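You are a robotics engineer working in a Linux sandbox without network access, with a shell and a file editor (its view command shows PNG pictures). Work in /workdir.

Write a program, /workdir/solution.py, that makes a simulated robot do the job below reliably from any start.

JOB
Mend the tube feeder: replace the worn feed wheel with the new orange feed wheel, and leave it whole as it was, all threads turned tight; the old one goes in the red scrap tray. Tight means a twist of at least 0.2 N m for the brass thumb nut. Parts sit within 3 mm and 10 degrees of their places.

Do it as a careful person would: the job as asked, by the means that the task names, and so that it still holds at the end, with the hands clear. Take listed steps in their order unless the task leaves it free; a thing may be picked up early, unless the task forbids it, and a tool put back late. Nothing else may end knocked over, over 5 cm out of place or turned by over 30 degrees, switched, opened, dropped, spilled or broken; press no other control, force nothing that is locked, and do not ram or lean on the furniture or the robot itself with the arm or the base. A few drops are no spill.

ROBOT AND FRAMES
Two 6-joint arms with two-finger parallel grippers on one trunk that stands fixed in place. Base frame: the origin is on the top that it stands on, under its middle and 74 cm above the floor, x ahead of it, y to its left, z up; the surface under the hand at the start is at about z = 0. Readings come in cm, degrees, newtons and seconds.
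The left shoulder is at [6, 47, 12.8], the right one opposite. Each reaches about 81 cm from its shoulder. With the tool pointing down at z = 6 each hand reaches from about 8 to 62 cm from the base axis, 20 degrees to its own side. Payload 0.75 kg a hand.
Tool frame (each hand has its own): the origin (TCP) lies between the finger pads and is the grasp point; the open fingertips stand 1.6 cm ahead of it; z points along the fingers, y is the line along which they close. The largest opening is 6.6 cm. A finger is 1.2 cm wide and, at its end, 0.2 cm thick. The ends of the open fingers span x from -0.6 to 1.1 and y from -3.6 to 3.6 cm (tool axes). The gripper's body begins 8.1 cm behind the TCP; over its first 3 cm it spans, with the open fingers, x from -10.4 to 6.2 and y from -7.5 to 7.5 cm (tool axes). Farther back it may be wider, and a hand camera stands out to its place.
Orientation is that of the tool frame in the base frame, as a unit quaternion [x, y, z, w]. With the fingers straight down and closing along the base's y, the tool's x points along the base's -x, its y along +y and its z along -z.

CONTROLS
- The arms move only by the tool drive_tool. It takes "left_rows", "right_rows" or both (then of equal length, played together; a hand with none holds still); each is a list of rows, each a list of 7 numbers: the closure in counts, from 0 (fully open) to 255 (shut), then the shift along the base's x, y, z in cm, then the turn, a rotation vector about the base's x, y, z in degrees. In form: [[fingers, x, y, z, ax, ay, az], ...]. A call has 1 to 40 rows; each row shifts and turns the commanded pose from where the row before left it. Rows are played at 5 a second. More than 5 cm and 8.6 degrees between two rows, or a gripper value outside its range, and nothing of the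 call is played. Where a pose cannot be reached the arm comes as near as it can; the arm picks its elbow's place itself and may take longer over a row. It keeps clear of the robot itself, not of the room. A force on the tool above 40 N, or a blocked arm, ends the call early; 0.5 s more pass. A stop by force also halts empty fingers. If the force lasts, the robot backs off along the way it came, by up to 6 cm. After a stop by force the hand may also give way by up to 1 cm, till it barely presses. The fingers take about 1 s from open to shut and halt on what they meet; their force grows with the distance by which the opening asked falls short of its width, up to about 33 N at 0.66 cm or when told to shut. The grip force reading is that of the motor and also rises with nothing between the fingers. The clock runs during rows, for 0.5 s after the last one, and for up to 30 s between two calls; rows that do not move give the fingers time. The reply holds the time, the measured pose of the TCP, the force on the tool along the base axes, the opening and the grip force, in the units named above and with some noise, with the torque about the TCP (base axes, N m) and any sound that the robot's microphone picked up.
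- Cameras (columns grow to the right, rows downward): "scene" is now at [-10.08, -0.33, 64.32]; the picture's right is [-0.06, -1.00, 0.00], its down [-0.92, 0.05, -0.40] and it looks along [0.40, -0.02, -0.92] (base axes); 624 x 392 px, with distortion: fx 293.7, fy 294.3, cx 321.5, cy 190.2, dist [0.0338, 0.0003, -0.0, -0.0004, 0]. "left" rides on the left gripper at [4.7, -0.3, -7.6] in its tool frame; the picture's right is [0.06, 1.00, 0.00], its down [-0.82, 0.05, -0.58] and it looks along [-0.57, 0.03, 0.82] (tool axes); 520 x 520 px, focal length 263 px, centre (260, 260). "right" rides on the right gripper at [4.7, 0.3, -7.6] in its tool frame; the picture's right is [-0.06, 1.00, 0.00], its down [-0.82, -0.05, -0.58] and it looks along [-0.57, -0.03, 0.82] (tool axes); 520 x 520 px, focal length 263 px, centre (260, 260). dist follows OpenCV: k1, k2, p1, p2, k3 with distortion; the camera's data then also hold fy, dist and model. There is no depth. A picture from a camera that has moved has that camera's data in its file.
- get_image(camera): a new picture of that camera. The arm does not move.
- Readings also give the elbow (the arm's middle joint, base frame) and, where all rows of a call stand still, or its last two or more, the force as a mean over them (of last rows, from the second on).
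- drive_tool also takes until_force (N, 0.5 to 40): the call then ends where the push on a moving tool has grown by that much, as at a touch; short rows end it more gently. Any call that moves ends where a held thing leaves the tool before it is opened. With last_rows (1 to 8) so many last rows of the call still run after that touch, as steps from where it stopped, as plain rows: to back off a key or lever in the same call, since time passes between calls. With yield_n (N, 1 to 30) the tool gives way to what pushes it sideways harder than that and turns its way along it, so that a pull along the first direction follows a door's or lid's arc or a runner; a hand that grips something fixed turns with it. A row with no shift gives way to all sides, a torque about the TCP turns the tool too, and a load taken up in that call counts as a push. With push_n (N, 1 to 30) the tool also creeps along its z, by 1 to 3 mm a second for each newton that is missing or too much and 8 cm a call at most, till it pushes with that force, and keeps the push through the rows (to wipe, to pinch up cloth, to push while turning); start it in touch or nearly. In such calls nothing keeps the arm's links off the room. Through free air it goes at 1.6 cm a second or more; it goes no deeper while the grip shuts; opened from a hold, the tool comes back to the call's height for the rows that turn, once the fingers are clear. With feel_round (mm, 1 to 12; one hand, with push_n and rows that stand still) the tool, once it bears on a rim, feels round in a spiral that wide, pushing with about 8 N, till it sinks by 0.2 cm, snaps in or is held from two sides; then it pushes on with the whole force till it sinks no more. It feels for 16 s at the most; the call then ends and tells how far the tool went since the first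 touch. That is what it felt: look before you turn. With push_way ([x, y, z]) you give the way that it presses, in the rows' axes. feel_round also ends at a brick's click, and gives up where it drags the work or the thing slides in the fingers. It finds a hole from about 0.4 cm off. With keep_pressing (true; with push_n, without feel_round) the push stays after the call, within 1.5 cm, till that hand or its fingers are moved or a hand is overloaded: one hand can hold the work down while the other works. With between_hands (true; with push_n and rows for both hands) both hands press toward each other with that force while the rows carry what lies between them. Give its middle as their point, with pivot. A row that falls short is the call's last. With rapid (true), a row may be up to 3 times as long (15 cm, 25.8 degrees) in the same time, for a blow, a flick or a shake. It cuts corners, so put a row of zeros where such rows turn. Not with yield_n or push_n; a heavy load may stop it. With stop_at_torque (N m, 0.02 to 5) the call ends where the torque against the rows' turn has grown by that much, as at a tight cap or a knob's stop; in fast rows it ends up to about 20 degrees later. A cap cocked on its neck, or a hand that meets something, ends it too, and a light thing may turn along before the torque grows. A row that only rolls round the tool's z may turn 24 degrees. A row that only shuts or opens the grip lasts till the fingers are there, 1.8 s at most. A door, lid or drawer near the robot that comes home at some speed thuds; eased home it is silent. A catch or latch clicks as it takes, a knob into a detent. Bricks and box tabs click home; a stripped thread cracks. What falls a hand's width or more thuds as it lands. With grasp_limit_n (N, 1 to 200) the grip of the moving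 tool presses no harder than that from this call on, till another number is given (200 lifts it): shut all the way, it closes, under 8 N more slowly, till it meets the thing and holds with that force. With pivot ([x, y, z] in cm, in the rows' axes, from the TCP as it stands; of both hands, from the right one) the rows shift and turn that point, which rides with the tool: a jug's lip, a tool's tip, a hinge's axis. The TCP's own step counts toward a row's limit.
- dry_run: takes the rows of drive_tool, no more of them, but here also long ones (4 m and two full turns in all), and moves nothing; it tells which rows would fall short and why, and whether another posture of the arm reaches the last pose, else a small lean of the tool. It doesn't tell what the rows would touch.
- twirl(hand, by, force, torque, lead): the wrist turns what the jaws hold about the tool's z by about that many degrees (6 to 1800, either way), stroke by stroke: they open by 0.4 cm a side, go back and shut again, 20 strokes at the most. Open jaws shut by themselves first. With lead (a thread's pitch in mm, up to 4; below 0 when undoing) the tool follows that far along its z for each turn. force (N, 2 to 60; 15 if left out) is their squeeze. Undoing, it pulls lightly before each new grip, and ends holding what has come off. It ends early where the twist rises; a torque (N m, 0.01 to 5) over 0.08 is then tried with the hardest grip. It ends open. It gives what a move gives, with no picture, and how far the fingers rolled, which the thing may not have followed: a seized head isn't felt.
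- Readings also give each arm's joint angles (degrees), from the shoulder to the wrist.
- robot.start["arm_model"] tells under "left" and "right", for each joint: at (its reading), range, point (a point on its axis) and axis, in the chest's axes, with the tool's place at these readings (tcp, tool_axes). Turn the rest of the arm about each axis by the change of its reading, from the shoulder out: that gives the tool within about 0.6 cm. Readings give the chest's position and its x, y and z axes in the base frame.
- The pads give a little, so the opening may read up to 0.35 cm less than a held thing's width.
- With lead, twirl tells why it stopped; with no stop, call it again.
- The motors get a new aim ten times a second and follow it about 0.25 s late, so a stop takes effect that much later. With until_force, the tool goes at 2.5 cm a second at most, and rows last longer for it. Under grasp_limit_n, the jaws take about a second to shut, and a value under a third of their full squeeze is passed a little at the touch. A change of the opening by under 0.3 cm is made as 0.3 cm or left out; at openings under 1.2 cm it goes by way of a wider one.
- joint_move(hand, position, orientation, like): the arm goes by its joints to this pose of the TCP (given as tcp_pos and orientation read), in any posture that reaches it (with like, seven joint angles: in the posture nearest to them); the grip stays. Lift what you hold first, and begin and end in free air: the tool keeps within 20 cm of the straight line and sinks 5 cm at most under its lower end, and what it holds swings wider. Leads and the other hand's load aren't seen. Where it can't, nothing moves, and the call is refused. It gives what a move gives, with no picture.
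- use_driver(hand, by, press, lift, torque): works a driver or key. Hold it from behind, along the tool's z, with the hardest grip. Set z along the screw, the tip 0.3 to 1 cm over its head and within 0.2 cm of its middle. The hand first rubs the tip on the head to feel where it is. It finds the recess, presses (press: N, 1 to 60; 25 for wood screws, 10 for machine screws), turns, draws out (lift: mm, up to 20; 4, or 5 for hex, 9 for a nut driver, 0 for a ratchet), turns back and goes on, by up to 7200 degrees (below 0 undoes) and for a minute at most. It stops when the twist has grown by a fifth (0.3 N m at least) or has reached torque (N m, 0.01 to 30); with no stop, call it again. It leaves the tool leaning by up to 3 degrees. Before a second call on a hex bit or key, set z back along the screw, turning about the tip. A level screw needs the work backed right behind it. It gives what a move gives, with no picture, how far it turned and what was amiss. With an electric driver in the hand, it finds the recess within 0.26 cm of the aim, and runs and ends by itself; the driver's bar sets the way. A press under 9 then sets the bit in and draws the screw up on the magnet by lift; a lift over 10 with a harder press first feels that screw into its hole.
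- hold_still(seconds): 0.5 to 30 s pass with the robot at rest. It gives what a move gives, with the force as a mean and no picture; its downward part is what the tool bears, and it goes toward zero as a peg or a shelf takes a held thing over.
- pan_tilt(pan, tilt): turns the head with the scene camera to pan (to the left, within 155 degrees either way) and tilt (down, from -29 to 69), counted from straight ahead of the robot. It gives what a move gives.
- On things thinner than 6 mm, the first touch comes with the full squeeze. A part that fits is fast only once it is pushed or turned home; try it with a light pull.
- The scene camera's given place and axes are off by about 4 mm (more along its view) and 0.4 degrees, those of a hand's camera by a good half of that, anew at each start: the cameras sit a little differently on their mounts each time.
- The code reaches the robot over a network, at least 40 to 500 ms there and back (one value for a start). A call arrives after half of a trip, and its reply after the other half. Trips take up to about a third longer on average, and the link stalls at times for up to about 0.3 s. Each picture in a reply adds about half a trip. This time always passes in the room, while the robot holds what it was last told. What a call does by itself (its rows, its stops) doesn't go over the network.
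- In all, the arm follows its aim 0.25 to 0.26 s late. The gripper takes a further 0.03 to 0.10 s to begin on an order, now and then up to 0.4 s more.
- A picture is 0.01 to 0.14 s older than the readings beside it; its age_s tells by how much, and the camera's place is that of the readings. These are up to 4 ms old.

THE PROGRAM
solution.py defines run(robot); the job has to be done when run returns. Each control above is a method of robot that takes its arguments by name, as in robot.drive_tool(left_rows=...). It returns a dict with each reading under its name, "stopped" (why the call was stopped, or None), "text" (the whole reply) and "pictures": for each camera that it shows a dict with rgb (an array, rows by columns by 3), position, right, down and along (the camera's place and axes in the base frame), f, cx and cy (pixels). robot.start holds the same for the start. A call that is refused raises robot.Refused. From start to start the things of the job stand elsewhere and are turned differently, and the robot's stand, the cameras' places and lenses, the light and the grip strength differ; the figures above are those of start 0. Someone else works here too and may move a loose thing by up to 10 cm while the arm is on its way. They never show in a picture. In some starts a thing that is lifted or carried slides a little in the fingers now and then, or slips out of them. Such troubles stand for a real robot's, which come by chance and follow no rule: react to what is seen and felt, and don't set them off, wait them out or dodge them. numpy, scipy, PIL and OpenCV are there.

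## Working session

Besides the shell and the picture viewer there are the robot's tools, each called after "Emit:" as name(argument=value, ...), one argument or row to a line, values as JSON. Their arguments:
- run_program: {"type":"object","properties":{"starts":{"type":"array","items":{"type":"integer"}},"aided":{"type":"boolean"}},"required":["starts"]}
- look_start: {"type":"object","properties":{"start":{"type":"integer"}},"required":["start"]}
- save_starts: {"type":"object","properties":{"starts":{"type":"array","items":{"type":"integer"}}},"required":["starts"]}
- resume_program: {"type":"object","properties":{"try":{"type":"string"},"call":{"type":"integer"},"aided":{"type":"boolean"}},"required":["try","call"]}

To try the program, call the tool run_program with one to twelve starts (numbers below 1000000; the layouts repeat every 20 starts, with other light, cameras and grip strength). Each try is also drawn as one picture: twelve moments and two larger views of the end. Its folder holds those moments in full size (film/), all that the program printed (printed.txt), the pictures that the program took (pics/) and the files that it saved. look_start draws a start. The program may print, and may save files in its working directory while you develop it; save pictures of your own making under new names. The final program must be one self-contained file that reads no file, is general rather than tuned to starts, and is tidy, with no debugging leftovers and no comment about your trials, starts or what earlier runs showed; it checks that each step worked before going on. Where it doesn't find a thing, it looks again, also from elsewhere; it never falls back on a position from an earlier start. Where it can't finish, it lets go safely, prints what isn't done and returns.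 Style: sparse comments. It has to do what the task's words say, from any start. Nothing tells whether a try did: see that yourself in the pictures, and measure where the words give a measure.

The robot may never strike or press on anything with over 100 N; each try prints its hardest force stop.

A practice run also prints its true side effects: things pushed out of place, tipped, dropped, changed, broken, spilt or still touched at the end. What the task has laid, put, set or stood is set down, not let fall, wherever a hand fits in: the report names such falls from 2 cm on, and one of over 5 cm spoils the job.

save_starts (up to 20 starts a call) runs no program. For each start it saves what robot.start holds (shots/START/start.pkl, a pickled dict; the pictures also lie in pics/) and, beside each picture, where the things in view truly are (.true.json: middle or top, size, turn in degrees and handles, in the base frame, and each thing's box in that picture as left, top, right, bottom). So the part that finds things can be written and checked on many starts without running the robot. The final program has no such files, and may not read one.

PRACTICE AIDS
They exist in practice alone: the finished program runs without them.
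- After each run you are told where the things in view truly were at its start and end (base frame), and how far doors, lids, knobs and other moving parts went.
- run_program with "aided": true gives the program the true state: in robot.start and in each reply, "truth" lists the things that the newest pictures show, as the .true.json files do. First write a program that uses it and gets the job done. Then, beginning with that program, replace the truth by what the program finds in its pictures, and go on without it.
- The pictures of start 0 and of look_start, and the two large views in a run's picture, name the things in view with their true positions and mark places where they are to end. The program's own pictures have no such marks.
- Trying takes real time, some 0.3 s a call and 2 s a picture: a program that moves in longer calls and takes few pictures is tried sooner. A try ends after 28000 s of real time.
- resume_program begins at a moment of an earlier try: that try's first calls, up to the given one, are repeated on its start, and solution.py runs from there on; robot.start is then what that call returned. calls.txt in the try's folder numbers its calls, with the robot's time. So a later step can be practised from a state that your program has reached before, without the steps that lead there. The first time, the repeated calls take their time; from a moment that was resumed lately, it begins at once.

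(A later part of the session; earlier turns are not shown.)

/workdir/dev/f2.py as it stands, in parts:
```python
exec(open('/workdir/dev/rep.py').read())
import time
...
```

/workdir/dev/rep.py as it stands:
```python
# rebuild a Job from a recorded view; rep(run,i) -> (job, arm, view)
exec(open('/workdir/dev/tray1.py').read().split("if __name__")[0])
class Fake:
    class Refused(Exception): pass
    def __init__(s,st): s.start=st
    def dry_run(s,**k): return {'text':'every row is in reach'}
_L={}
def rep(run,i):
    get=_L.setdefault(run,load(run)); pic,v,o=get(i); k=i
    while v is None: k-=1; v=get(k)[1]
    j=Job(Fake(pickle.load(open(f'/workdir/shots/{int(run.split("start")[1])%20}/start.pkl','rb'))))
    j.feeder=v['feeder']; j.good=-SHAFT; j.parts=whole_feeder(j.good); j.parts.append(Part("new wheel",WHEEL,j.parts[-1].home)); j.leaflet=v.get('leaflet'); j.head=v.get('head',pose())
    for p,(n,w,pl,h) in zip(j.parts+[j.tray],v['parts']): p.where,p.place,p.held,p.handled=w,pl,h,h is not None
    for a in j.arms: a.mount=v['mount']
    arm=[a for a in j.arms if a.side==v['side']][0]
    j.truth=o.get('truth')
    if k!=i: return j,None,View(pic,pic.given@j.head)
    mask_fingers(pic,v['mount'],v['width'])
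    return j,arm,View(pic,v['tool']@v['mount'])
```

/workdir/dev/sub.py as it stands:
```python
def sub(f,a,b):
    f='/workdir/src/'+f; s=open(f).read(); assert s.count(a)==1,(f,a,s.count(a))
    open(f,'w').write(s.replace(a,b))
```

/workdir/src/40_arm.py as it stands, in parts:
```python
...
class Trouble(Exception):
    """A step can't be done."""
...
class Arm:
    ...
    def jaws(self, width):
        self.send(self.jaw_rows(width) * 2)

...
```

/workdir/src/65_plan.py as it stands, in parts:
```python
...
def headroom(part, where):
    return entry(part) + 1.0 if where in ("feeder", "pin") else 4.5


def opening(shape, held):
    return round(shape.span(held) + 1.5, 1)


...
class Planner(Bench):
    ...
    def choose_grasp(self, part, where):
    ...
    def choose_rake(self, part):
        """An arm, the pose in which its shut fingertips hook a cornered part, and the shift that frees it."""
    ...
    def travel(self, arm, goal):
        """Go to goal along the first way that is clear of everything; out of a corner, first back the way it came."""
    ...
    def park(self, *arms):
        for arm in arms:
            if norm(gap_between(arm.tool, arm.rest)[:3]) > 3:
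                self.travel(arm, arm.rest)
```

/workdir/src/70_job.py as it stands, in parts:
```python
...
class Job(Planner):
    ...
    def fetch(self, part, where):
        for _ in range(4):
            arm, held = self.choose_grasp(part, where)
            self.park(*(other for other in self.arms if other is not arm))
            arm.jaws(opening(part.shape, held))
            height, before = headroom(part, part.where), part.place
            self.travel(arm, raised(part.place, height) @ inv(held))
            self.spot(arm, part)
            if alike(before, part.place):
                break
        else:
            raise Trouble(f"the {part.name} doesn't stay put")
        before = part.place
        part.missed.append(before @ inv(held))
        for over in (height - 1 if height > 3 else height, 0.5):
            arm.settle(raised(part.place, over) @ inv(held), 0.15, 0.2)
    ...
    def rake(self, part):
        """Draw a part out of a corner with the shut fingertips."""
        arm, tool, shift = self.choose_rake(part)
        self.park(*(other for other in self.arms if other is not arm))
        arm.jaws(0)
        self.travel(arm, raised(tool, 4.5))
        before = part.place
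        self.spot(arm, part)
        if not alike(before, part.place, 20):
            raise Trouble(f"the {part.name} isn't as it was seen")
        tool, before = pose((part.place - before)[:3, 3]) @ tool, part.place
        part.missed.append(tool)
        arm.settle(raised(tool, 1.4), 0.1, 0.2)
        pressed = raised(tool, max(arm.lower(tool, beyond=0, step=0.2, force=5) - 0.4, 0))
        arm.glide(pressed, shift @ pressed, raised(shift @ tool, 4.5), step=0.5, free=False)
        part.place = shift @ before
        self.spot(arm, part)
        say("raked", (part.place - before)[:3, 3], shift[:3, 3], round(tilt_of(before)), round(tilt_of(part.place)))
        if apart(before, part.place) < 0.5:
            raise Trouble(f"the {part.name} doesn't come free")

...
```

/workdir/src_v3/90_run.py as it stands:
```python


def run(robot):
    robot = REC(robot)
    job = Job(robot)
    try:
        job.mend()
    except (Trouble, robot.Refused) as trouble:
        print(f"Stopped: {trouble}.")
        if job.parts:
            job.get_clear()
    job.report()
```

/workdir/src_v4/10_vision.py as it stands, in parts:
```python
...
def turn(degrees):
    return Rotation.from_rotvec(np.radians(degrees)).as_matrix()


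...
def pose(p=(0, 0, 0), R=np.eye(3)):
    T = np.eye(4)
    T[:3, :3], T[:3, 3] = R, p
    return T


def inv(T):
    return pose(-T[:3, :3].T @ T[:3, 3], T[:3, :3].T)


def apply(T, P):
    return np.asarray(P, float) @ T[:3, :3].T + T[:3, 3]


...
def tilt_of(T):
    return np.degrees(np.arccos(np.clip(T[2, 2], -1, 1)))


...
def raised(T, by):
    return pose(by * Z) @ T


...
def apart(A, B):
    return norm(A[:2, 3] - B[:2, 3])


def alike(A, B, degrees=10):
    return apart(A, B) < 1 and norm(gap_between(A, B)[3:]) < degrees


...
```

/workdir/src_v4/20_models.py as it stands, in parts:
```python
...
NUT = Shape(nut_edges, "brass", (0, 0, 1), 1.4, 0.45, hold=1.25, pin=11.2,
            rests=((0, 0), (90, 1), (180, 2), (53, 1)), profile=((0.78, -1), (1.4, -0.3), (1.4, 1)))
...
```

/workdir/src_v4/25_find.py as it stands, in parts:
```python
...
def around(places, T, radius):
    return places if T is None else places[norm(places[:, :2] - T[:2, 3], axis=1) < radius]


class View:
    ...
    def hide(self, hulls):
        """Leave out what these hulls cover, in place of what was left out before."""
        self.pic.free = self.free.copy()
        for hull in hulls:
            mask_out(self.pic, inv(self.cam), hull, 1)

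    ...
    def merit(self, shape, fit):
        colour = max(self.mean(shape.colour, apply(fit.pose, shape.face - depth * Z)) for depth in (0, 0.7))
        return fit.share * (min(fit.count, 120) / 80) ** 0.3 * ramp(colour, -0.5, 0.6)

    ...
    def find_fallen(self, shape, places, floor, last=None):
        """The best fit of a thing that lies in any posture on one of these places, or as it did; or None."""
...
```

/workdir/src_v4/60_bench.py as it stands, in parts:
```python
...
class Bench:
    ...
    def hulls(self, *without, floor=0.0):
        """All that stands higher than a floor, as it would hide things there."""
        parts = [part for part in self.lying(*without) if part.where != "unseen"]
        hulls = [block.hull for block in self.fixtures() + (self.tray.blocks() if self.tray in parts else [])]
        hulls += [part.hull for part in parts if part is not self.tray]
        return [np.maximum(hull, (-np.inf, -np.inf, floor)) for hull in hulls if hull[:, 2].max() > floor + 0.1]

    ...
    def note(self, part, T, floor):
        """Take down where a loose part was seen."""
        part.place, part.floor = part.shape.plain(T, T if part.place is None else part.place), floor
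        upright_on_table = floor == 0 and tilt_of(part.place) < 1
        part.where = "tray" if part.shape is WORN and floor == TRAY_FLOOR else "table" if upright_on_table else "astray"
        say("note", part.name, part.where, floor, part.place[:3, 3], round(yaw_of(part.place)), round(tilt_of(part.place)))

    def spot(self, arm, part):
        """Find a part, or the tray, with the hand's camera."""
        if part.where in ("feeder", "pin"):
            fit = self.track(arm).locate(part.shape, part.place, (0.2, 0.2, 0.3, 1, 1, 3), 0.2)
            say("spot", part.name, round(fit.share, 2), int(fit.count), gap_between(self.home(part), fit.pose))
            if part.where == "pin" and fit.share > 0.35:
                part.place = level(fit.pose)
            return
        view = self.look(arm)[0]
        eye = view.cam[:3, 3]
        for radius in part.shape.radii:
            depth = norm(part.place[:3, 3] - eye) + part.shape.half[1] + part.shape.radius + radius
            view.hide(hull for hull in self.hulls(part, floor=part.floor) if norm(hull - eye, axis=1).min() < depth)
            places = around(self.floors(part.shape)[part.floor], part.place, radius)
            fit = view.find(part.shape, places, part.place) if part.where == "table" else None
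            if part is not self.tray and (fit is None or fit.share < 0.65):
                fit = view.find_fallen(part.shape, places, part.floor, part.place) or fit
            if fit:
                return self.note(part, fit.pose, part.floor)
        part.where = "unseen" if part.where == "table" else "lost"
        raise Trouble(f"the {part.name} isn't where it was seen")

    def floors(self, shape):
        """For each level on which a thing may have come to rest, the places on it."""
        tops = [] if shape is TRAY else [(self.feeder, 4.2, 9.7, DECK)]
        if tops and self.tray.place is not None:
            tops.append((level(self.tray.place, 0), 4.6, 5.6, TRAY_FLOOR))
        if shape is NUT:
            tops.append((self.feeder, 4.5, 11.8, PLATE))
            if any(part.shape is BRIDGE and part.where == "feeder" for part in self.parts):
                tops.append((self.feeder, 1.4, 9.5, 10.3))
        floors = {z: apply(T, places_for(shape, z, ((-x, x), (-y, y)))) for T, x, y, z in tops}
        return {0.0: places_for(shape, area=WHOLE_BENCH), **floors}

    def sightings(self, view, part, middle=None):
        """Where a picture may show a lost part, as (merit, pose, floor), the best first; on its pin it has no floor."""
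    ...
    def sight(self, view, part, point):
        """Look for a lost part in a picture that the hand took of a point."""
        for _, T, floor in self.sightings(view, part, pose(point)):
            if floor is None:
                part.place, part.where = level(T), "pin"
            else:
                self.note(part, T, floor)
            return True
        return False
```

View /workdir/view/a.png

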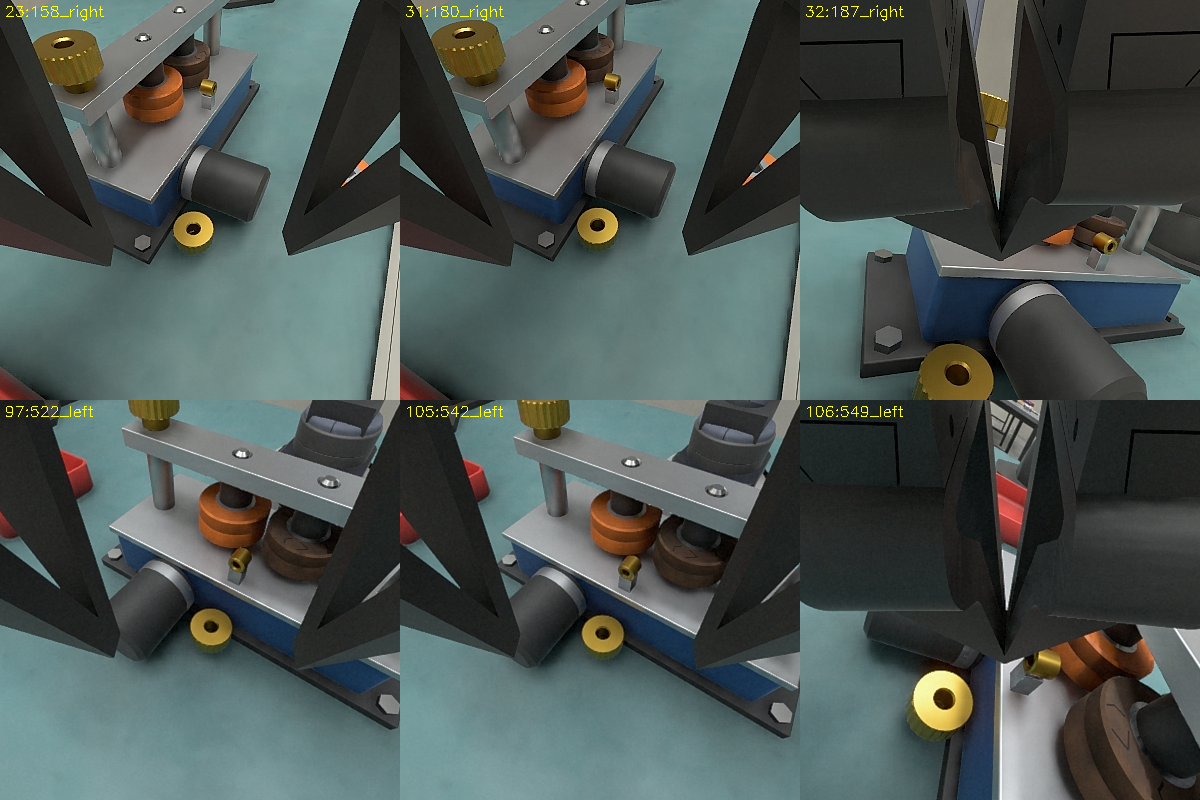

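```bash
cd /workdir && cat > /tmp/e7.py <<'EOF'
exec(open('/workdir/dev/sub.py').read())
f='60_bench.py'
sub(f,'''                fit = view.find_fallen(part.shape, places, part.floor, part.place) or fit
            if fit:''','''                fit = view.find_fallen(part.shape, places, part.floor, part.place) or fit
                fit = self.refit(view, part, fit.pose if fit else part.place, part.floor) or fit
            if fit:''')
sub(f,'''    def floors(self, shape):''','''    def refit(self, view, part, T, floor):
        """Fit a loose part round a pose, hiding only what may stand between it and the eye."""
        ways = np.c_[turn(np.arange(0, 360, 15)[:, None] * Z)[:, 0].T, Z]
        sight = np.minimum(T[:3, 3] @ ways, view.cam[:3, 3] @ ways)
        view.hide(hull for hull in self.hulls(part, floor=floor) if (sight < (hull @ ways).max(0)).all())
        return view.find_fallen(part.shape, around(self.floors(part.shape)[floor], T, 2), floor, T)

    def floors(self, shape):''')
sub(f,'''            else:
                self.note(part, T, floor)
''','''            else:
                fit = None if part is self.tray else self.refit(view, part, T, floor)
                self.note(part, fit.pose if fit else T, floor)
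''')
f='70_job.py'
sub(f,'''        arm, tool, shift = self.choose_rake(part)
        self.park(*(other for other in self.arms if other is not arm))
        arm.jaws(0)
        self.travel(arm, raised(tool, 4.5))
        before = part.place
        self.spot(arm, part)
        if not alike(before, part.place, 20):
            raise Trouble(f"the {part.name} isn't as it was seen")
        tool, before = pose((part.place - before)[:3, 3]) @ tool, part.place
''','''        for _ in range(4):
            arm, tool, shift = self.choose_rake(part)
            if self.visit(arm, part, raised(tool, 4.5), 0):
                break
        else:
            raise Trouble(f"the {part.name} doesn't stay put")
''')
EOF
python3 /tmp/e7.py; grep -n "def fetch" -A22 src/70_job.py; grep -n "def rake" -A22 src/70_job.py
```

```text
166:    def fetch(self, part, where):
167-        for _ in range(4):
168-            arm, held = self.choose_grasp(part, where)
169-            self.park(*(other for other in self.arms if other is not arm))
170-            arm.jaws(opening(part.shape, held))
171-            height, before = headroom(part, part.where), part.place
172-            self.travel(arm, raised(part.place, height) @ inv(held))
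173-            self.spot(arm, part)
174-            if alike(before, part.place):
175-                break
176-        else:
177-            raise Trouble(f"the {part.name} doesn't stay put")
178-        before = part.place
179-        part.missed.append(before @ inv(held))
180-        for over in (height - 1 if height > 3 else height, 0.5):
181-            arm.settle(raised(part.place, over) @ inv(held), 0.15, 0.2)
182-            self.spot(arm, part)
183-            if not alike(before, part.place, 20):
184-                raise Trouble(f"the {part.name} isn't as it was seen")
185-        if part.shape is NUT and part.where in ("feeder", "pin"):
186-            self.unscrew(arm, part)
187-        else:
188-            arm.settle(part.place @ inv(held), 0.08)
204:    def rake(self, part):
205-        """Draw a part out of a corner with the shut fingertips."""
206-        for _ in range(4):
207-            arm, tool, shift = self.choose_rake(part)
208-            if self.visit(arm, part, raised(tool, 4.5), 0):
209-                break
210-        else:
211-            raise Trouble(f"the {part.name} doesn't stay put")
212-        part.missed.append(tool)
213-        arm.settle(raised(tool, 1.4), 0.1, 0.2)
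214-        pressed = raised(tool, max(arm.lower(tool, beyond=0, step=0.2, force=5) - 0.4, 0))
215-        arm.glide(pressed, shift @ pressed, raised(shift @ tool, 4.5), step=0.5, free=False)
216-        part.place = shift @ before
217-        self.spot(arm, part)
218-        say("raked", (part.place - before)[:3, 3], shift[:3, 3], round(tilt_of(before)), round(tilt_of(part.place)))
219-        if apart(before, part.place) < 0.5:
220-            raise Trouble(f"the {part.name} doesn't come free")
221-
222-    def unscrew(self, arm, part):
223-        middle, part.where = arm.bearing(part.place[:3, 3]), "pin"
224-        for _ in range(16):
225-            arm.send(arm.jaw_rows(NUT_GAP) + arm.roll_rows(NUT_GAP, middle - STROKE - arm.yaw))
226-            arm.settle(upright(part.place[:3, 3] + NUT.hold * Z, arm.yaw), 0.15, 0.2)
```

```bash
cd /workdir && cat > /tmp/e8.py <<'EOF'
exec(open('/workdir/dev/sub.py').read())
f='70_job.py'
sub(f,'''    def fetch(self, part, where):
        for _ in range(4):
            arm, held = self.choose_grasp(part, where)
            self.park(*(other for other in self.arms if other is not arm))
            arm.jaws(opening(part.shape, held))
            height, before = headroom(part, part.where), part.place
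            self.travel(arm, raised(part.place, height) @ inv(held))
            self.spot(arm, part)
            if alike(before, part.place):
                break
''','''    def go_to(self, arm, tool, width):
        self.park(*(other for other in self.arms if other is not arm))
        arm.jaws(width)
        self.travel(arm, tool)

    def fetch(self, part, where):
        for _ in range(4):
            arm, held = self.choose_grasp(part, where)
            height, before = headroom(part, part.where), part.place
            self.go_to(arm, raised(part.place, height) @ inv(held), opening(part.shape, held))
            self.spot(arm, part)
            if alike(before, part.place):
                break
''')
sub(f,'''                    self.park(*(other for other in self.arms if other is not arm))
                    arm.jaws(6.6)
                    self.travel(arm, tool)
''','''                    self.go_to(arm, tool, 6.6)
''')
sub(f,'''            if self.visit(arm, part, raised(tool, 4.5), 0):
                break
        else:
            raise Trouble(f"the {part.name} doesn't stay put")
        part.missed.append(tool)
''','''            self.go_to(arm, raised(tool, 4.5), 0)
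            before = part.place
            self.spot(arm, part)
            if alike(before, part.place, 20) and apart(before, part.place) < 0.5:
                break
        else:
            raise Trouble(f"the {part.name} doesn't stay put")
        tool, before = pose((part.place - before)[:3, 3]) @ tool, part.place
        part.missed.append(tool)
''')
EOF
python3 /tmp/e8.py; cat > /tmp/r2.py <<'EOF'
exec(open('/workdir/dev/rep.py').read())
for run,idx in (('024_start13',(23,27,31,32)),('024_start2',(97,105,106))):
  for i in idx:
    j,arm,view=rep(run,i); nut=j.parts[0]; nut.handled=False
    tr=[t for t in j.truth if 'nut' in t['name'] and t['centre'][2]<3]
    VERB[0]=False
    if i in (32,106):
        T=nut.place; nut.floor=0.0
    else:
        T=j.sightings(view,nut,pose(tr[0]['centre']))[0][1]
    fit=j.refit(view,nut,T,0.0)
    print(run,i,'first',apply(inv(j.feeder),T[:3,3]),round(tilt_of(T)),'refit',fit and (apply(inv(j.feeder),fit.pose[:3,3]),round(tilt_of(fit.pose)),round(view.merit(NUT,fit),2)),tr[0]['centre'],tr[0]['tilt'])
EOF
python3 /tmp/r2.py
```

```text
024_start13 23 first [ 6.43 -8.68  0.86] 0 refit (array([ 6.44, -8.69,  0.88]), 0, np.float64(0.87)) [24.5, -3.8, 1.0] 0
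024_start13 27 first [ 6.42 -8.68  0.88] 0 refit (array([ 6.43, -8.69,  0.9 ]), 0, np.float64(0.84)) [24.5, -3.8, 1.0] 0
024_start13 31 first [ 6.08 -8.04  1.36] 53 refit (array([ 6.45, -8.67,  0.9 ]), 0, np.float64(0.84)) [24.5, -3.8, 1.0] 0
024_start13 32 first [ 6.08 -8.04  1.36] 53 refit None [24.5, -3.8, 1.0] 0
024_start2 97 first [ 5.38 -0.36  0.98] 0 refit (array([ 5.39, -0.37,  1.  ]), 1, np.float64(0.83)) [18.4, -0.3, 1.0] 0
024_start2 105 first [ 4.97 -0.6   1.07] 23 refit (array([ 5.39, -0.38,  0.99]), 0, np.float64(0.83)) [18.4, -0.3, 1.0] 0
024_start2 106 first [ 4.97 -0.6   1.07] 23 refit (array([ 5.46, -0.37,  1.05]), 0, np.float64(0.84)) [18.4, -0.3, 1.0] 0
```

```bash
cd /workdir && ls && ls src dev && wc -l src/*.py && cat build.sh && cat dev/final.py
```

```text
__pycache__
build.sh
dev
pics
runs
shots
solution.py
src
src_v1
src_v2
src_v3
src_v4
start0
view
dev:
all_scenes.py
ba0.py
ba1.pkl
ba1.py
ba2.pkl
ba2.py
cmd1.py
cmd2.py
cmd3.py
cmd4.py
cmd5.py
cmd6.py
col1.py
dv.py
f2.py
f3.py
f4.py
f5.py
fall1.py
final.py
fing.py
fing2.py
fr1.py
geo1.py
hex1.py
kin1.py
lg.sh
parts1.py
plan1.py
rec.py
rep.py
scene1.py
shape1.py
show.py
sub.py
t_corner.py
t_dis.py
t_drop.py
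t_fric.py
t_near.py
t_shift.py
t_thr.py
t_tight.py
t_tw.py
tray1.py

src:
10_vision.py
20_models.py
25_find.py
30_kin.py
40_arm.py
50_room.py
60_bench.py
65_plan.py
70_job.py
90_run.py
  294 src/10_vision.py
  248 src/20_models.py
  150 src/25_find.py
   37 src/30_kin.py
  250 src/40_arm.py
  101 src/50_room.py
  222 src/60_bench.py
  272 src/65_plan.py
  432 src/70_job.py
   13 src/90_run.py
 2019 total
#!/bin/bash
cd /workdir; cat src/[0-9]*.py "$@" > solution.py; python3 -m py_compile solution.py
import ast, glob, re, sys
text = ''.join(open(f).read() for f in sorted(glob.glob('/workdir/src/[0-9]*.py')))
tree = ast.parse(text)
drop = set()
for node in ast.walk(tree):
    if isinstance(node, ast.Expr) and isinstance(node.value, ast.Call) and getattr(node.value.func, 'id', '') == 'say':
        drop |= set(range(node.lineno, node.end_lineno + 1))
lines = [l for i, l in enumerate(text.split('\n'), 1) if i not in drop and 'REC(robot)' not in l]
out = '\n'.join(lines)
tree = ast.parse(out)
assert not re.search(r'say\(|TRUTH|CLOCK|REC\(|truth', out)
names = [n for n in ast.walk(tree) if isinstance(n, ast.Name)]
loaded = {n.id for n in names if isinstance(n.ctx, ast.Load)}
attrs = {n.attr for n in ast.walk(tree) if isinstance(n, ast.Attribute) and isinstance(n.ctx, ast.Load)}
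for node in ast.walk(tree):
    if isinstance(node, (ast.FunctionDef, ast.ClassDef)) and node.name not in loaded | attrs | {'run', '__init__'}:
        print('unused def', node.name)
    if isinstance(node, ast.FunctionDef):
        inner = [n for n in ast.walk(node) if isinstance(n, ast.Name)]
        used = {n.id for n in inner if isinstance(n.ctx, ast.Load)}
        for name in {n.id for n in inner if isinstance(n.ctx, ast.Store)} | {a.arg for a in node.args.args}:
            if name not in used and name not in ('_', 'self'):
                print('unused local', node.name, name)
    if isinstance(node, ast.ExceptHandler) and node.name and not any(isinstance(n, ast.Name) and n.id == node.name for n in ast.walk(node)):
        print('unused exc', node.lineno)
    if isinstance(node, (ast.Import, ast.ImportFrom)):
        for a in node.names:
            if (a.asname or a.name) not in loaded:
                print('unused import', a.name)
    if isinstance(node, ast.Attribute) and isinstance(node.ctx, ast.Store) and node.attr not in attrs:
        print('unused attr', node.attr)
for node in tree.body:
    if isinstance(node, ast.Assign):
        for n in ast.walk(node):
            if isinstance(n, ast.Name) and isinstance(n.ctx, ast.Store) and n.id not in loaded:
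                print('unused global', n.id)
print(len(lines), 'lines; over 120:', sum(len(l) > 120 for l in lines), 'over 130:', sum(len(l) > 130 for l in lines), 'longest', max(map(len, lines)))
open(sys.argv[1], 'w').write(out)
```

```bash
cd /workdir && cat src/70_job.py src/90_run.py
```

```text
# ---------------------------------------------------------------- the job

PITCH, STROKE, NUT_GAP = 0.125, 150, 4.0
NUDGES = [(0, 0), (0, 0), (0.15, 0), (-0.15, 0), (0, 0.15), (0, -0.15)]


def askew(part):
    """Whether the part sits too badly in the fingers to be fitted."""
    if part.shape is NUT:
        return norm(part.held[:2, 3]) > 0.28 or lean_of(part.held) > 6
    return norm(part.held[:2, 3]) > 2 or lean_of(part.held) > 28


class Job(Planner):
    def get_ready(self):
        for arm in self.arms:
            arm.glide(raised(arm.rest, max(arm.tool[2, 3] - arm.rest[2, 3], 1)), arm.rest)
        for pan, tilt in ((0, 63), (0, 52), (25, 60), (-25, 60)):
            self.robot.pan_tilt(pan=pan, tilt=tilt)
            if self.find_feeder():
                break
        else:
            raise Trouble("the feeder isn't to be seen")
        self.take_stock()
        for arm in self.arms:
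            self.gauge(arm)
            self.park(arm)

    def gauge(self, arm):
        """Learn from the feeder how the arm's readings are off."""
        sure = 0
        for y, z, yaw in ((5, 19, 0), (4, 17, -50), (7, 21, 20), (2, 18, -90), (5, 23, 0)):
            try:
                if arm.mount is None:
                    arm.picture()
                self.travel(arm, arm.within(upright(self.feeder[:3, 3] + (0, y * arm.sign, z), yaw * arm.sign)))
                sure += self.look(arm, wide=True)[1]
            except Trouble:
                say("gauge trouble")
                arm.glide(pose(-3 * X) @ spun(arm.rest, yaw + 40))
            if sure == 2:
                return
        raise Trouble(f"the {arm.side} camera doesn't show the feeder clearly")

    def mend(self):
        self.get_ready()
        *upper, worn, new = self.parts
        off = [(part, "table") for part in upper] + [(worn, "tray")]
        on = [(part, "feeder") for part in [new] + upper[::-1]]
        for part, where in off + on:
            try:
                self.bring(part, where)
            except Hopeless as trouble:
                if part.where != "lost" or part.shape not in (NUT, WORN):
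                    raise
                print(f"Going on without the {part.name}: {trouble}.")
                self.get_clear()
        self.park(*self.arms)

    def bring(self, part, where):
        troubles, troubled = 0, False
        for _ in range(24):
            if part.where == where or troubles > 12:
                break
            say("==== bring", part.name, part.where, "->", where, CLOCK())
            try:
                if troubled:
                    self.back_off()
                self.next_move(part, where)
                troubled = False
            except Hopeless:
                raise
            except (Trouble, self.robot.Refused) as trouble:
                print(f"Trying the {part.name} again: {trouble}.")
                say("TROUBLE", trouble, TRUTH())
                troubles, troubled = troubles + 1, True
                if part.where == "astray":
                    part.where = "lost"
                    part.doubts.append(part.place)
        if part.where != where:
            raise Hopeless(f"the {part.name} didn't get to its place")

    def next_move(self, part, where):
        self.park(*self.arms)
        self.take_stock()
        for arm in self.arms:
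            if arm.part:
                return self.lay(arm, part, where)
        for thing in [self.tray] * (where == "tray") + [part]:
            if thing.where in ("unseen", "lost"):
                self.search(thing)
        try:
            if part.where != where:
                self.put(self.fetch(part, where), part, where)
        except Cornered:
            if part.where not in ("table", "astray"):
                raise
            self.rake(part)

    def back_off(self):
        """Get the hands clear after a step that failed."""
        for arm in self.arms:
            part = arm.part
            if part and not arm.grips(part.span):
                part.place, part.where, arm.part = level(arm.tool @ part.held), "lost", None
            elif part:
                over = gap_between(self.home(part), arm.tool @ part.held)
                if norm(over[:2]) < 1.5 and over[2] < entry(part) and lean_of(part.held) < 25:
                    if arm.comes_up():
                        arm.glide(arm.within(raised(arm.tool, entry(part) - over[2] + 0.5)), step=0.5, free=False)
                    else:
                        self.let_go(arm, "pin")
            if not arm.part and arm.grip > 250:
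                arm.jaws(min(arm.width + 1.5, 6.6))
            if arm.touches():
                arm.glide(arm.within(raised(arm.tool, 2)), step=0.8, free=False)

    # ------------------------------------------------------------ searching

    def glimpses(self, part):
        """Places where the head sees something of the part's colour."""
        view = self.scene()
        found = [T for _, T, _ in self.sightings(view, part)]
        view.hide(self.hulls(part))
        return [T[:3, 3] for T in found + view.scan(part.shape, self.floors(part.shape)[0])[:1]]

    def leads(self, part):
        yield from self.glimpses(part)
        if part.place is not None:
            on_feeder = clearance(part.place[None, :3, 3] * (1, 1, 0), feeder_blocks(self.feeder, self.good)) < 0
            yield level(part.place, DECK if on_feeder else 1)[:3, 3]
        yield from apply(self.feeder, [(3, 6, 6), (3, -6, 6), (-3, 6, 6), (-3, -6, 6),
                                       (9, 6, 1), (9, -11, 1), (0, 16, 1), (0, -16, 1)])
        self.park(*self.arms)
        for pan, tilt in ((0, 63), (55, 55), (-55, 55)):
            self.robot.pan_tilt(pan=pan, tilt=tilt)
            points = self.glimpses(part)
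            self.robot.pan_tilt(pan=0, tilt=63)
            yield from points
            self.park(*self.arms)
        yield from np.array([(x, y, 1.0) for y in (12, 32, 55, -12, -32, -55) for x in (2, 22, 42)])

    def search(self, part):
        """Go with a hand's camera to wherever the thing may be."""
        visited = []
        for point in self.leads(part):
            if all(norm(point - other) > 2.5 for other in visited):
                visited.append(point)
                say("search", part.name, point, TRUTH())
                try:
                    arm, tool = self.choose_view(point)
                    self.go_to(arm, tool, 6.6)
                except Trouble:
                    say("no view", traceback.format_exc().split("\n")[-2])
                    continue
                if self.sight(self.look(arm)[0], part, point):
                    return
        raise Hopeless(f"the {part.name} is nowhere to be seen")

    # ------------------------------------------------------------ taking

    def go_to(self, arm, tool, width):
        self.park(*(other for other in self.arms if other is not arm))
        arm.jaws(width)
        self.travel(arm, tool)

    def fetch(self, part, where):
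        for _ in range(4):
            arm, held = self.choose_grasp(part, where)
            height, before = headroom(part, part.where), part.place
            self.go_to(arm, raised(part.place, height) @ inv(held), opening(part.shape, held))
            self.spot(arm, part)
            if alike(before, part.place):
                break
        else:
            raise Trouble(f"the {part.name} doesn't stay put")
        before = part.place
        part.missed.append(before @ inv(held))
        for over in (height - 1 if height > 3 else height, 0.5):
            arm.settle(raised(part.place, over) @ inv(held), 0.15, 0.2)
            self.spot(arm, part)
            if not alike(before, part.place, 20):
                raise Trouble(f"the {part.name} isn't as it was seen")
        if part.shape is NUT and part.where in ("feeder", "pin"):
            self.unscrew(arm, part)
        else:
            arm.settle(part.place @ inv(held), 0.08)
            held = inv(arm.tool) @ part.place
            held[1, 3] = 0
            arm.jaws(0)
            if not arm.grips(part.shape.span(held)):
                raise Trouble(f"the fingers missed the {part.name}")
        part.held, part.where, part.handled, arm.part = held, "hand", True, part
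        part.missed, part.doubts = [], []
        if part.shape is NUT:
            lifted = arm.within(raised(arm.tool, height - 0.7))
        else:
            lifted = raised(part.place, max(height - part.place[2, 3] + before[2, 3], 1.5)) @ inv(held)
        arm.glide(lifted, step=0.6, free=False)
        self.look(arm)
        return arm

    def rake(self, part):
        """Draw a part out of a corner with the shut fingertips."""
        for _ in range(4):
            arm, tool, shift = self.choose_rake(part)
            self.go_to(arm, raised(tool, 4.5), 0)
            before = part.place
            self.spot(arm, part)
            if alike(before, part.place, 20) and apart(before, part.place) < 0.5:
                break
        else:
            raise Trouble(f"the {part.name} doesn't stay put")
        tool, before = pose((part.place - before)[:3, 3]) @ tool, part.place
        part.missed.append(tool)
        arm.settle(raised(tool, 1.4), 0.1, 0.2)
        pressed = raised(tool, max(arm.lower(tool, beyond=0, step=0.2, force=5) - 0.4, 0))
        arm.glide(pressed, shift @ pressed, raised(shift @ tool, 4.5), step=0.5, free=False)
        part.place = shift @ before
        self.spot(arm, part)
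        say("raked", (part.place - before)[:3, 3], shift[:3, 3], round(tilt_of(before)), round(tilt_of(part.place)))
        if apart(before, part.place) < 0.5:
            raise Trouble(f"the {part.name} doesn't come free")

    def unscrew(self, arm, part):
        middle, part.where = arm.bearing(part.place[:3, 3]), "pin"
        for _ in range(16):
            arm.send(arm.jaw_rows(NUT_GAP) + arm.roll_rows(NUT_GAP, middle - STROKE - arm.yaw))
            arm.settle(upright(part.place[:3, 3] + NUT.hold * Z, arm.yaw), 0.15, 0.2)
            by = middle + STROKE - arm.yaw
            stopped = arm.send(arm.jaw_rows(0) + arm.roll_rows(0, by, PITCH * by / 360))
            say("undo", arm.tool[:3, 3] - self.home(part)[:3, 3], arm.width, arm.twist)
            if stopped or not arm.grips(NUT.width):
                raise Trouble(f"the {part.name} doesn't turn")
            if arm.comes_up():
                return
            part.place = raised(part.place, PITCH * by / 360)
        raise Trouble(f"the {part.name} doesn't come off")

    # ------------------------------------------------------------ putting

    def put(self, arm, part, where):
        place = None if where == "table" or askew(part) else self.choose_placing(arm, part, where)
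        if place is None:
            self.lay(arm, part, where)
        elif where == "tray":
            self.scrap(arm, part, place)
        elif part.shape is NUT:
            self.screw_on(arm, part)
        else:
            self.seat(arm, part, place)

    def let_go(self, arm, where):
        part = arm.part
        arm.relax()
        T = arm.tool @ part.held
        part.place, part.where, arm.part = part.shape.plain(T, T) if where == "astray" else level(T), where, None
        part.floor = TRAY_FLOOR if where == "tray" else 0.0
        arm.jaws(opening(part.shape, part.held))
        arm.glide(arm.within(raised(arm.tool, 3)), step=0.8)

    def set_down(self, arm, part, place, where):
        arm.glide(raised(place, 1.2) @ inv(part.held), step=1.0)
        self.look(arm)
        left = arm.lower(place @ inv(part.held), beyond=1.2, step=0.3, force=5)
        if left > 0.8:
            self.bad_spots.append(Block(place, part.shape.half, 0.5, 1))
            arm.glide(raised(arm.tool, 2.5), step=0.8)
            raise Trouble(f"something is under the {part.name}")
        self.let_go(arm, where)

    def lay(self, arm, part, then):
        place = self.choose_spot(arm, part, then)
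        self.travel(arm, raised(place, headroom(part, "table")) @ inv(part.held))
        ground = np.vstack([outline(part.shape.half, part.shape.radius + r, 0, 0.7) for r in (0, 1, 2)])
        bare = self.look(arm)[0].mean("table", apply(level(place, 0), ground), 1.0, 0.15)
        say("bare", bare)
        if bare < 0.8:
            self.bad_spots.append(Block(place, part.shape.half, 0.5, 1))
            raise Trouble("the spot on the table is no longer free")
        self.set_down(arm, part, place, "table" if tilt_of(part.shape.plain(place, place)) < 15 else "astray")
        self.spot(arm, part)

    def scrap(self, arm, part, place):
        for _ in range(3):
            self.travel(arm, raised(place, headroom(part, "tray")) @ inv(part.held))
            before = self.tray.place
            self.spot(arm, self.tray)
            place = self.choose_placing(arm, part, "tray")
            if place is None:
                break
            if apart(before, self.tray.place) < 1:
                self.set_down(arm, part, place, "tray")
                return self.check_scrap(arm, part)
        raise Trouble("the tray has moved")

    def check_scrap(self, arm, part):
        try:
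            brown = self.look(arm)[0].mean("brown", apply(part.place, part.shape.face))
            self.spot(arm, self.tray)
            say("in tray", brown, apart(part.place, self.tray.place))
            if brown < 0.3 or apart(part.place, self.tray.place) > 3.5:
                raise Trouble(f"the {part.name} isn't in the tray")
        except Trouble:
            part.where = "lost"
            raise

    def hover(self, arm, part, goal):
        """Bring the held part just over its pin; goal gives the tool's pose for a height over its home."""
        arm.settle(goal(entry(part) + 0.8), 0.15, 0.25)
        for _ in range(3):
            self.track(arm)
            if norm(gap_between(arm.tool, goal(entry(part) + 0.3))[:3] * (1, 1, 0.35)) < 0.08:
                return
            arm.settle(goal(entry(part) + 0.3), 0.05, 0.12)

    def seat(self, arm, part, place):
        self.travel(arm, raised(place, headroom(part, "feeder")) @ inv(part.held))
        self.track(arm)
        for nudge in NUDGES:
            def goal(height=0.0, yaw=0.0):
                return pose((*nudge, height)) @ spun(place, yaw) @ inv(part.held)

            self.hover(arm, part, goal)
            left = arm.lower(goal())
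            say("seat", part.name, nudge, round(left, 2))
            if part.shape is WHEEL and 0.8 < left < entry(part) - 1:
                for yaw in (8, -8, 16, -16, 24, -24, 32, -32):
                    arm.glide(goal(left - 0.3, yaw), step=0.3, free=False)
                    left = arm.lower(goal(0, yaw))
                    say("wiggle", yaw, round(left, 2))
                    if left < 0.8:
                        break
            self.track(arm)
            off = gap_between(self.home(part), arm.tool @ part.held)
            say("seated?", off)
            if off[2] < (0.9 if part.shape is WHEEL else 0.35) and norm(off[:2]) < 0.4:
                self.let_go(arm, "pin")
                return self.check_seat(arm, part)
            arm.glide(goal(entry(part) + 0.8), step=0.5, free=False)
        raise Trouble(f"the {part.name} doesn't go onto its pin")

    def check_seat(self, arm, part):
        home = spun(self.home(part), yaw_of(part.place) - yaw_of(self.feeder))
        fit = self.track(arm).locate(part.shape, home, (0.2, 0.2, 0.4, 1, 1, 3), 0.2)
        off = gap_between(home, fit.pose)
        say("check", part.name, round(fit.share, 2), int(fit.count), off)
        if fit.share < 0.25 or norm(off[:2]) > 0.35 or not -0.5 < off[2] < 0.25:
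            raise Trouble(f"the {part.name} doesn't sit right")
        part.place, part.where = home, "feeder"

    def screw_on(self, arm, part):
        home = self.home(part)
        middle = arm.bearing(home[:3, 3])
        for k, nudge in enumerate(NUDGES):
            def goal(height):
                T = upright(home[:3, 3] + (*nudge, height - NUT.half[2]), middle + (90, 140)[k % 2])
                return T @ pose(-apply(part.held, -NUT.half))

            if k == 0:
                self.travel(arm, goal(headroom(part, "feeder")))
                self.track(arm)
            self.hover(arm, part, goal)
            if askew(part):
                raise Trouble(f"the {part.name} has slid in the fingers")
            arm.lower(goal(0.7), beyond=0.9, step=0.2, force=8)
            say("on stud", nudge, round(arm.tool[2, 3] - goal(0.7)[2, 3], 2), arm.push)
            arm.send(arm.roll_rows(0, middle - STROKE - arm.yaw, -0.1))
            say("turned", arm.tool[:3, 3] - home[:3, 3], arm.push, arm.twist)
            if not arm.comes_up():
                break
            arm.glide(arm.within(raised(arm.tool, 1)), step=0.5)
        else:
            raise Trouble(f"the {part.name} doesn't catch its thread")
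        part.place, part.where, arm.part = raised(home, 0.65), "pin", None
        for _ in range(16):
            arm.send(arm.jaw_rows(NUT_GAP) + arm.roll_rows(NUT_GAP, middle + STROKE - arm.yaw))
            arm.settle(upright(part.place[:3, 3] + NUT.hold * Z, arm.yaw), 0.15, 0.2)
            yaw = arm.yaw
            stopped = arm.send(arm.jaw_rows(0) + arm.roll_rows(0, middle - STROKE - yaw, -0.1), stop_at_torque=0.1)
            say("do up", arm.tool[:3, 3] - home[:3, 3], round(yaw - arm.yaw), arm.width, arm.twist)
            if not arm.grips(NUT.width):
                raise Trouble(f"the fingers missed the {part.name}")
            part.place = raised(part.place, max(PITCH * (arm.yaw - yaw) / 360, home[2, 3] - part.place[2, 3]))
            if stopped and self.tighten(arm, part, middle):
                arm.glide(arm.within(raised(arm.tool, 2.5)), step=0.8)
                return self.check_seat(arm, part)
        raise Trouble(f"the {part.name} doesn't get tight")

    def tighten(self, arm, part, middle):
        """Short hard strokes, till the nut stands a twist well over 0.2 N m beyond the wrist's own friction."""
        twists = []
        for stroke in range(12):
            arm.send(arm.jaw_rows(NUT_GAP) + arm.roll_rows(NUT_GAP, middle + 48 - arm.yaw))
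            if stroke % 4 == 0:
                self.track(arm)
            arm.settle(upright(self.home(part)[:3, 3] + 1.05 * Z, arm.yaw), 0.1)
            arm.send(arm.roll_rows(NUT_GAP, -8))
            friction = np.clip(arm.twist, 0.03, 0.12)
            try:
                arm.send(arm.jaw_rows(0) * 2 + arm.roll_rows(0, -8) * 5)
            except Slipped:
                continue
            twists.append(arm.twist - friction)
            if len(twists) == 2 and max(twists) < 0.13 or len(twists) >= 6 and np.mean(twists[-5:]) > 0.25:
                break
        say("tighten", friction, np.array(twists))
        arm.jaws(NUT_GAP)
        return len(twists) >= 6 and np.mean(twists[-5:]) > 0.22

    def get_clear(self):
        """Set down what a hand still holds, and get the hands clear."""
        for attempt in range(4):
            try:
                self.back_off()
                for arm in self.arms:
                    if arm.part and attempt < 2:
                        self.lay(arm, arm.part, "table")
                    elif arm.part:
                        arm.lower(raised(arm.tool, -arm.part.shape.foot(arm.tool @ arm.part.held)), force=5)
                        self.let_go(arm, "astray")
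                return self.park(*self.arms)
            except (Trouble, self.robot.Refused):
                continue

    def report(self):
        left = [part for part in self.parts if part.where != ("tray" if part.shape is WORN else "feeder")]
        for part in left:
            print(f"Not done: the {part.name} is not {'in the tray' if part.shape is WORN else 'fitted'}.")
        print("The feeder is mended." if self.parts and not left else "The job is not done.")


def run(robot):
    robot = REC(robot)
    job = Job(robot)
    try:
        job.mend()
    except Exception as trouble:
        print(f"Stopped: {trouble}.")
        say(traceback.format_exc())
        if job.parts:
            job.get_clear()
    job.report()
```

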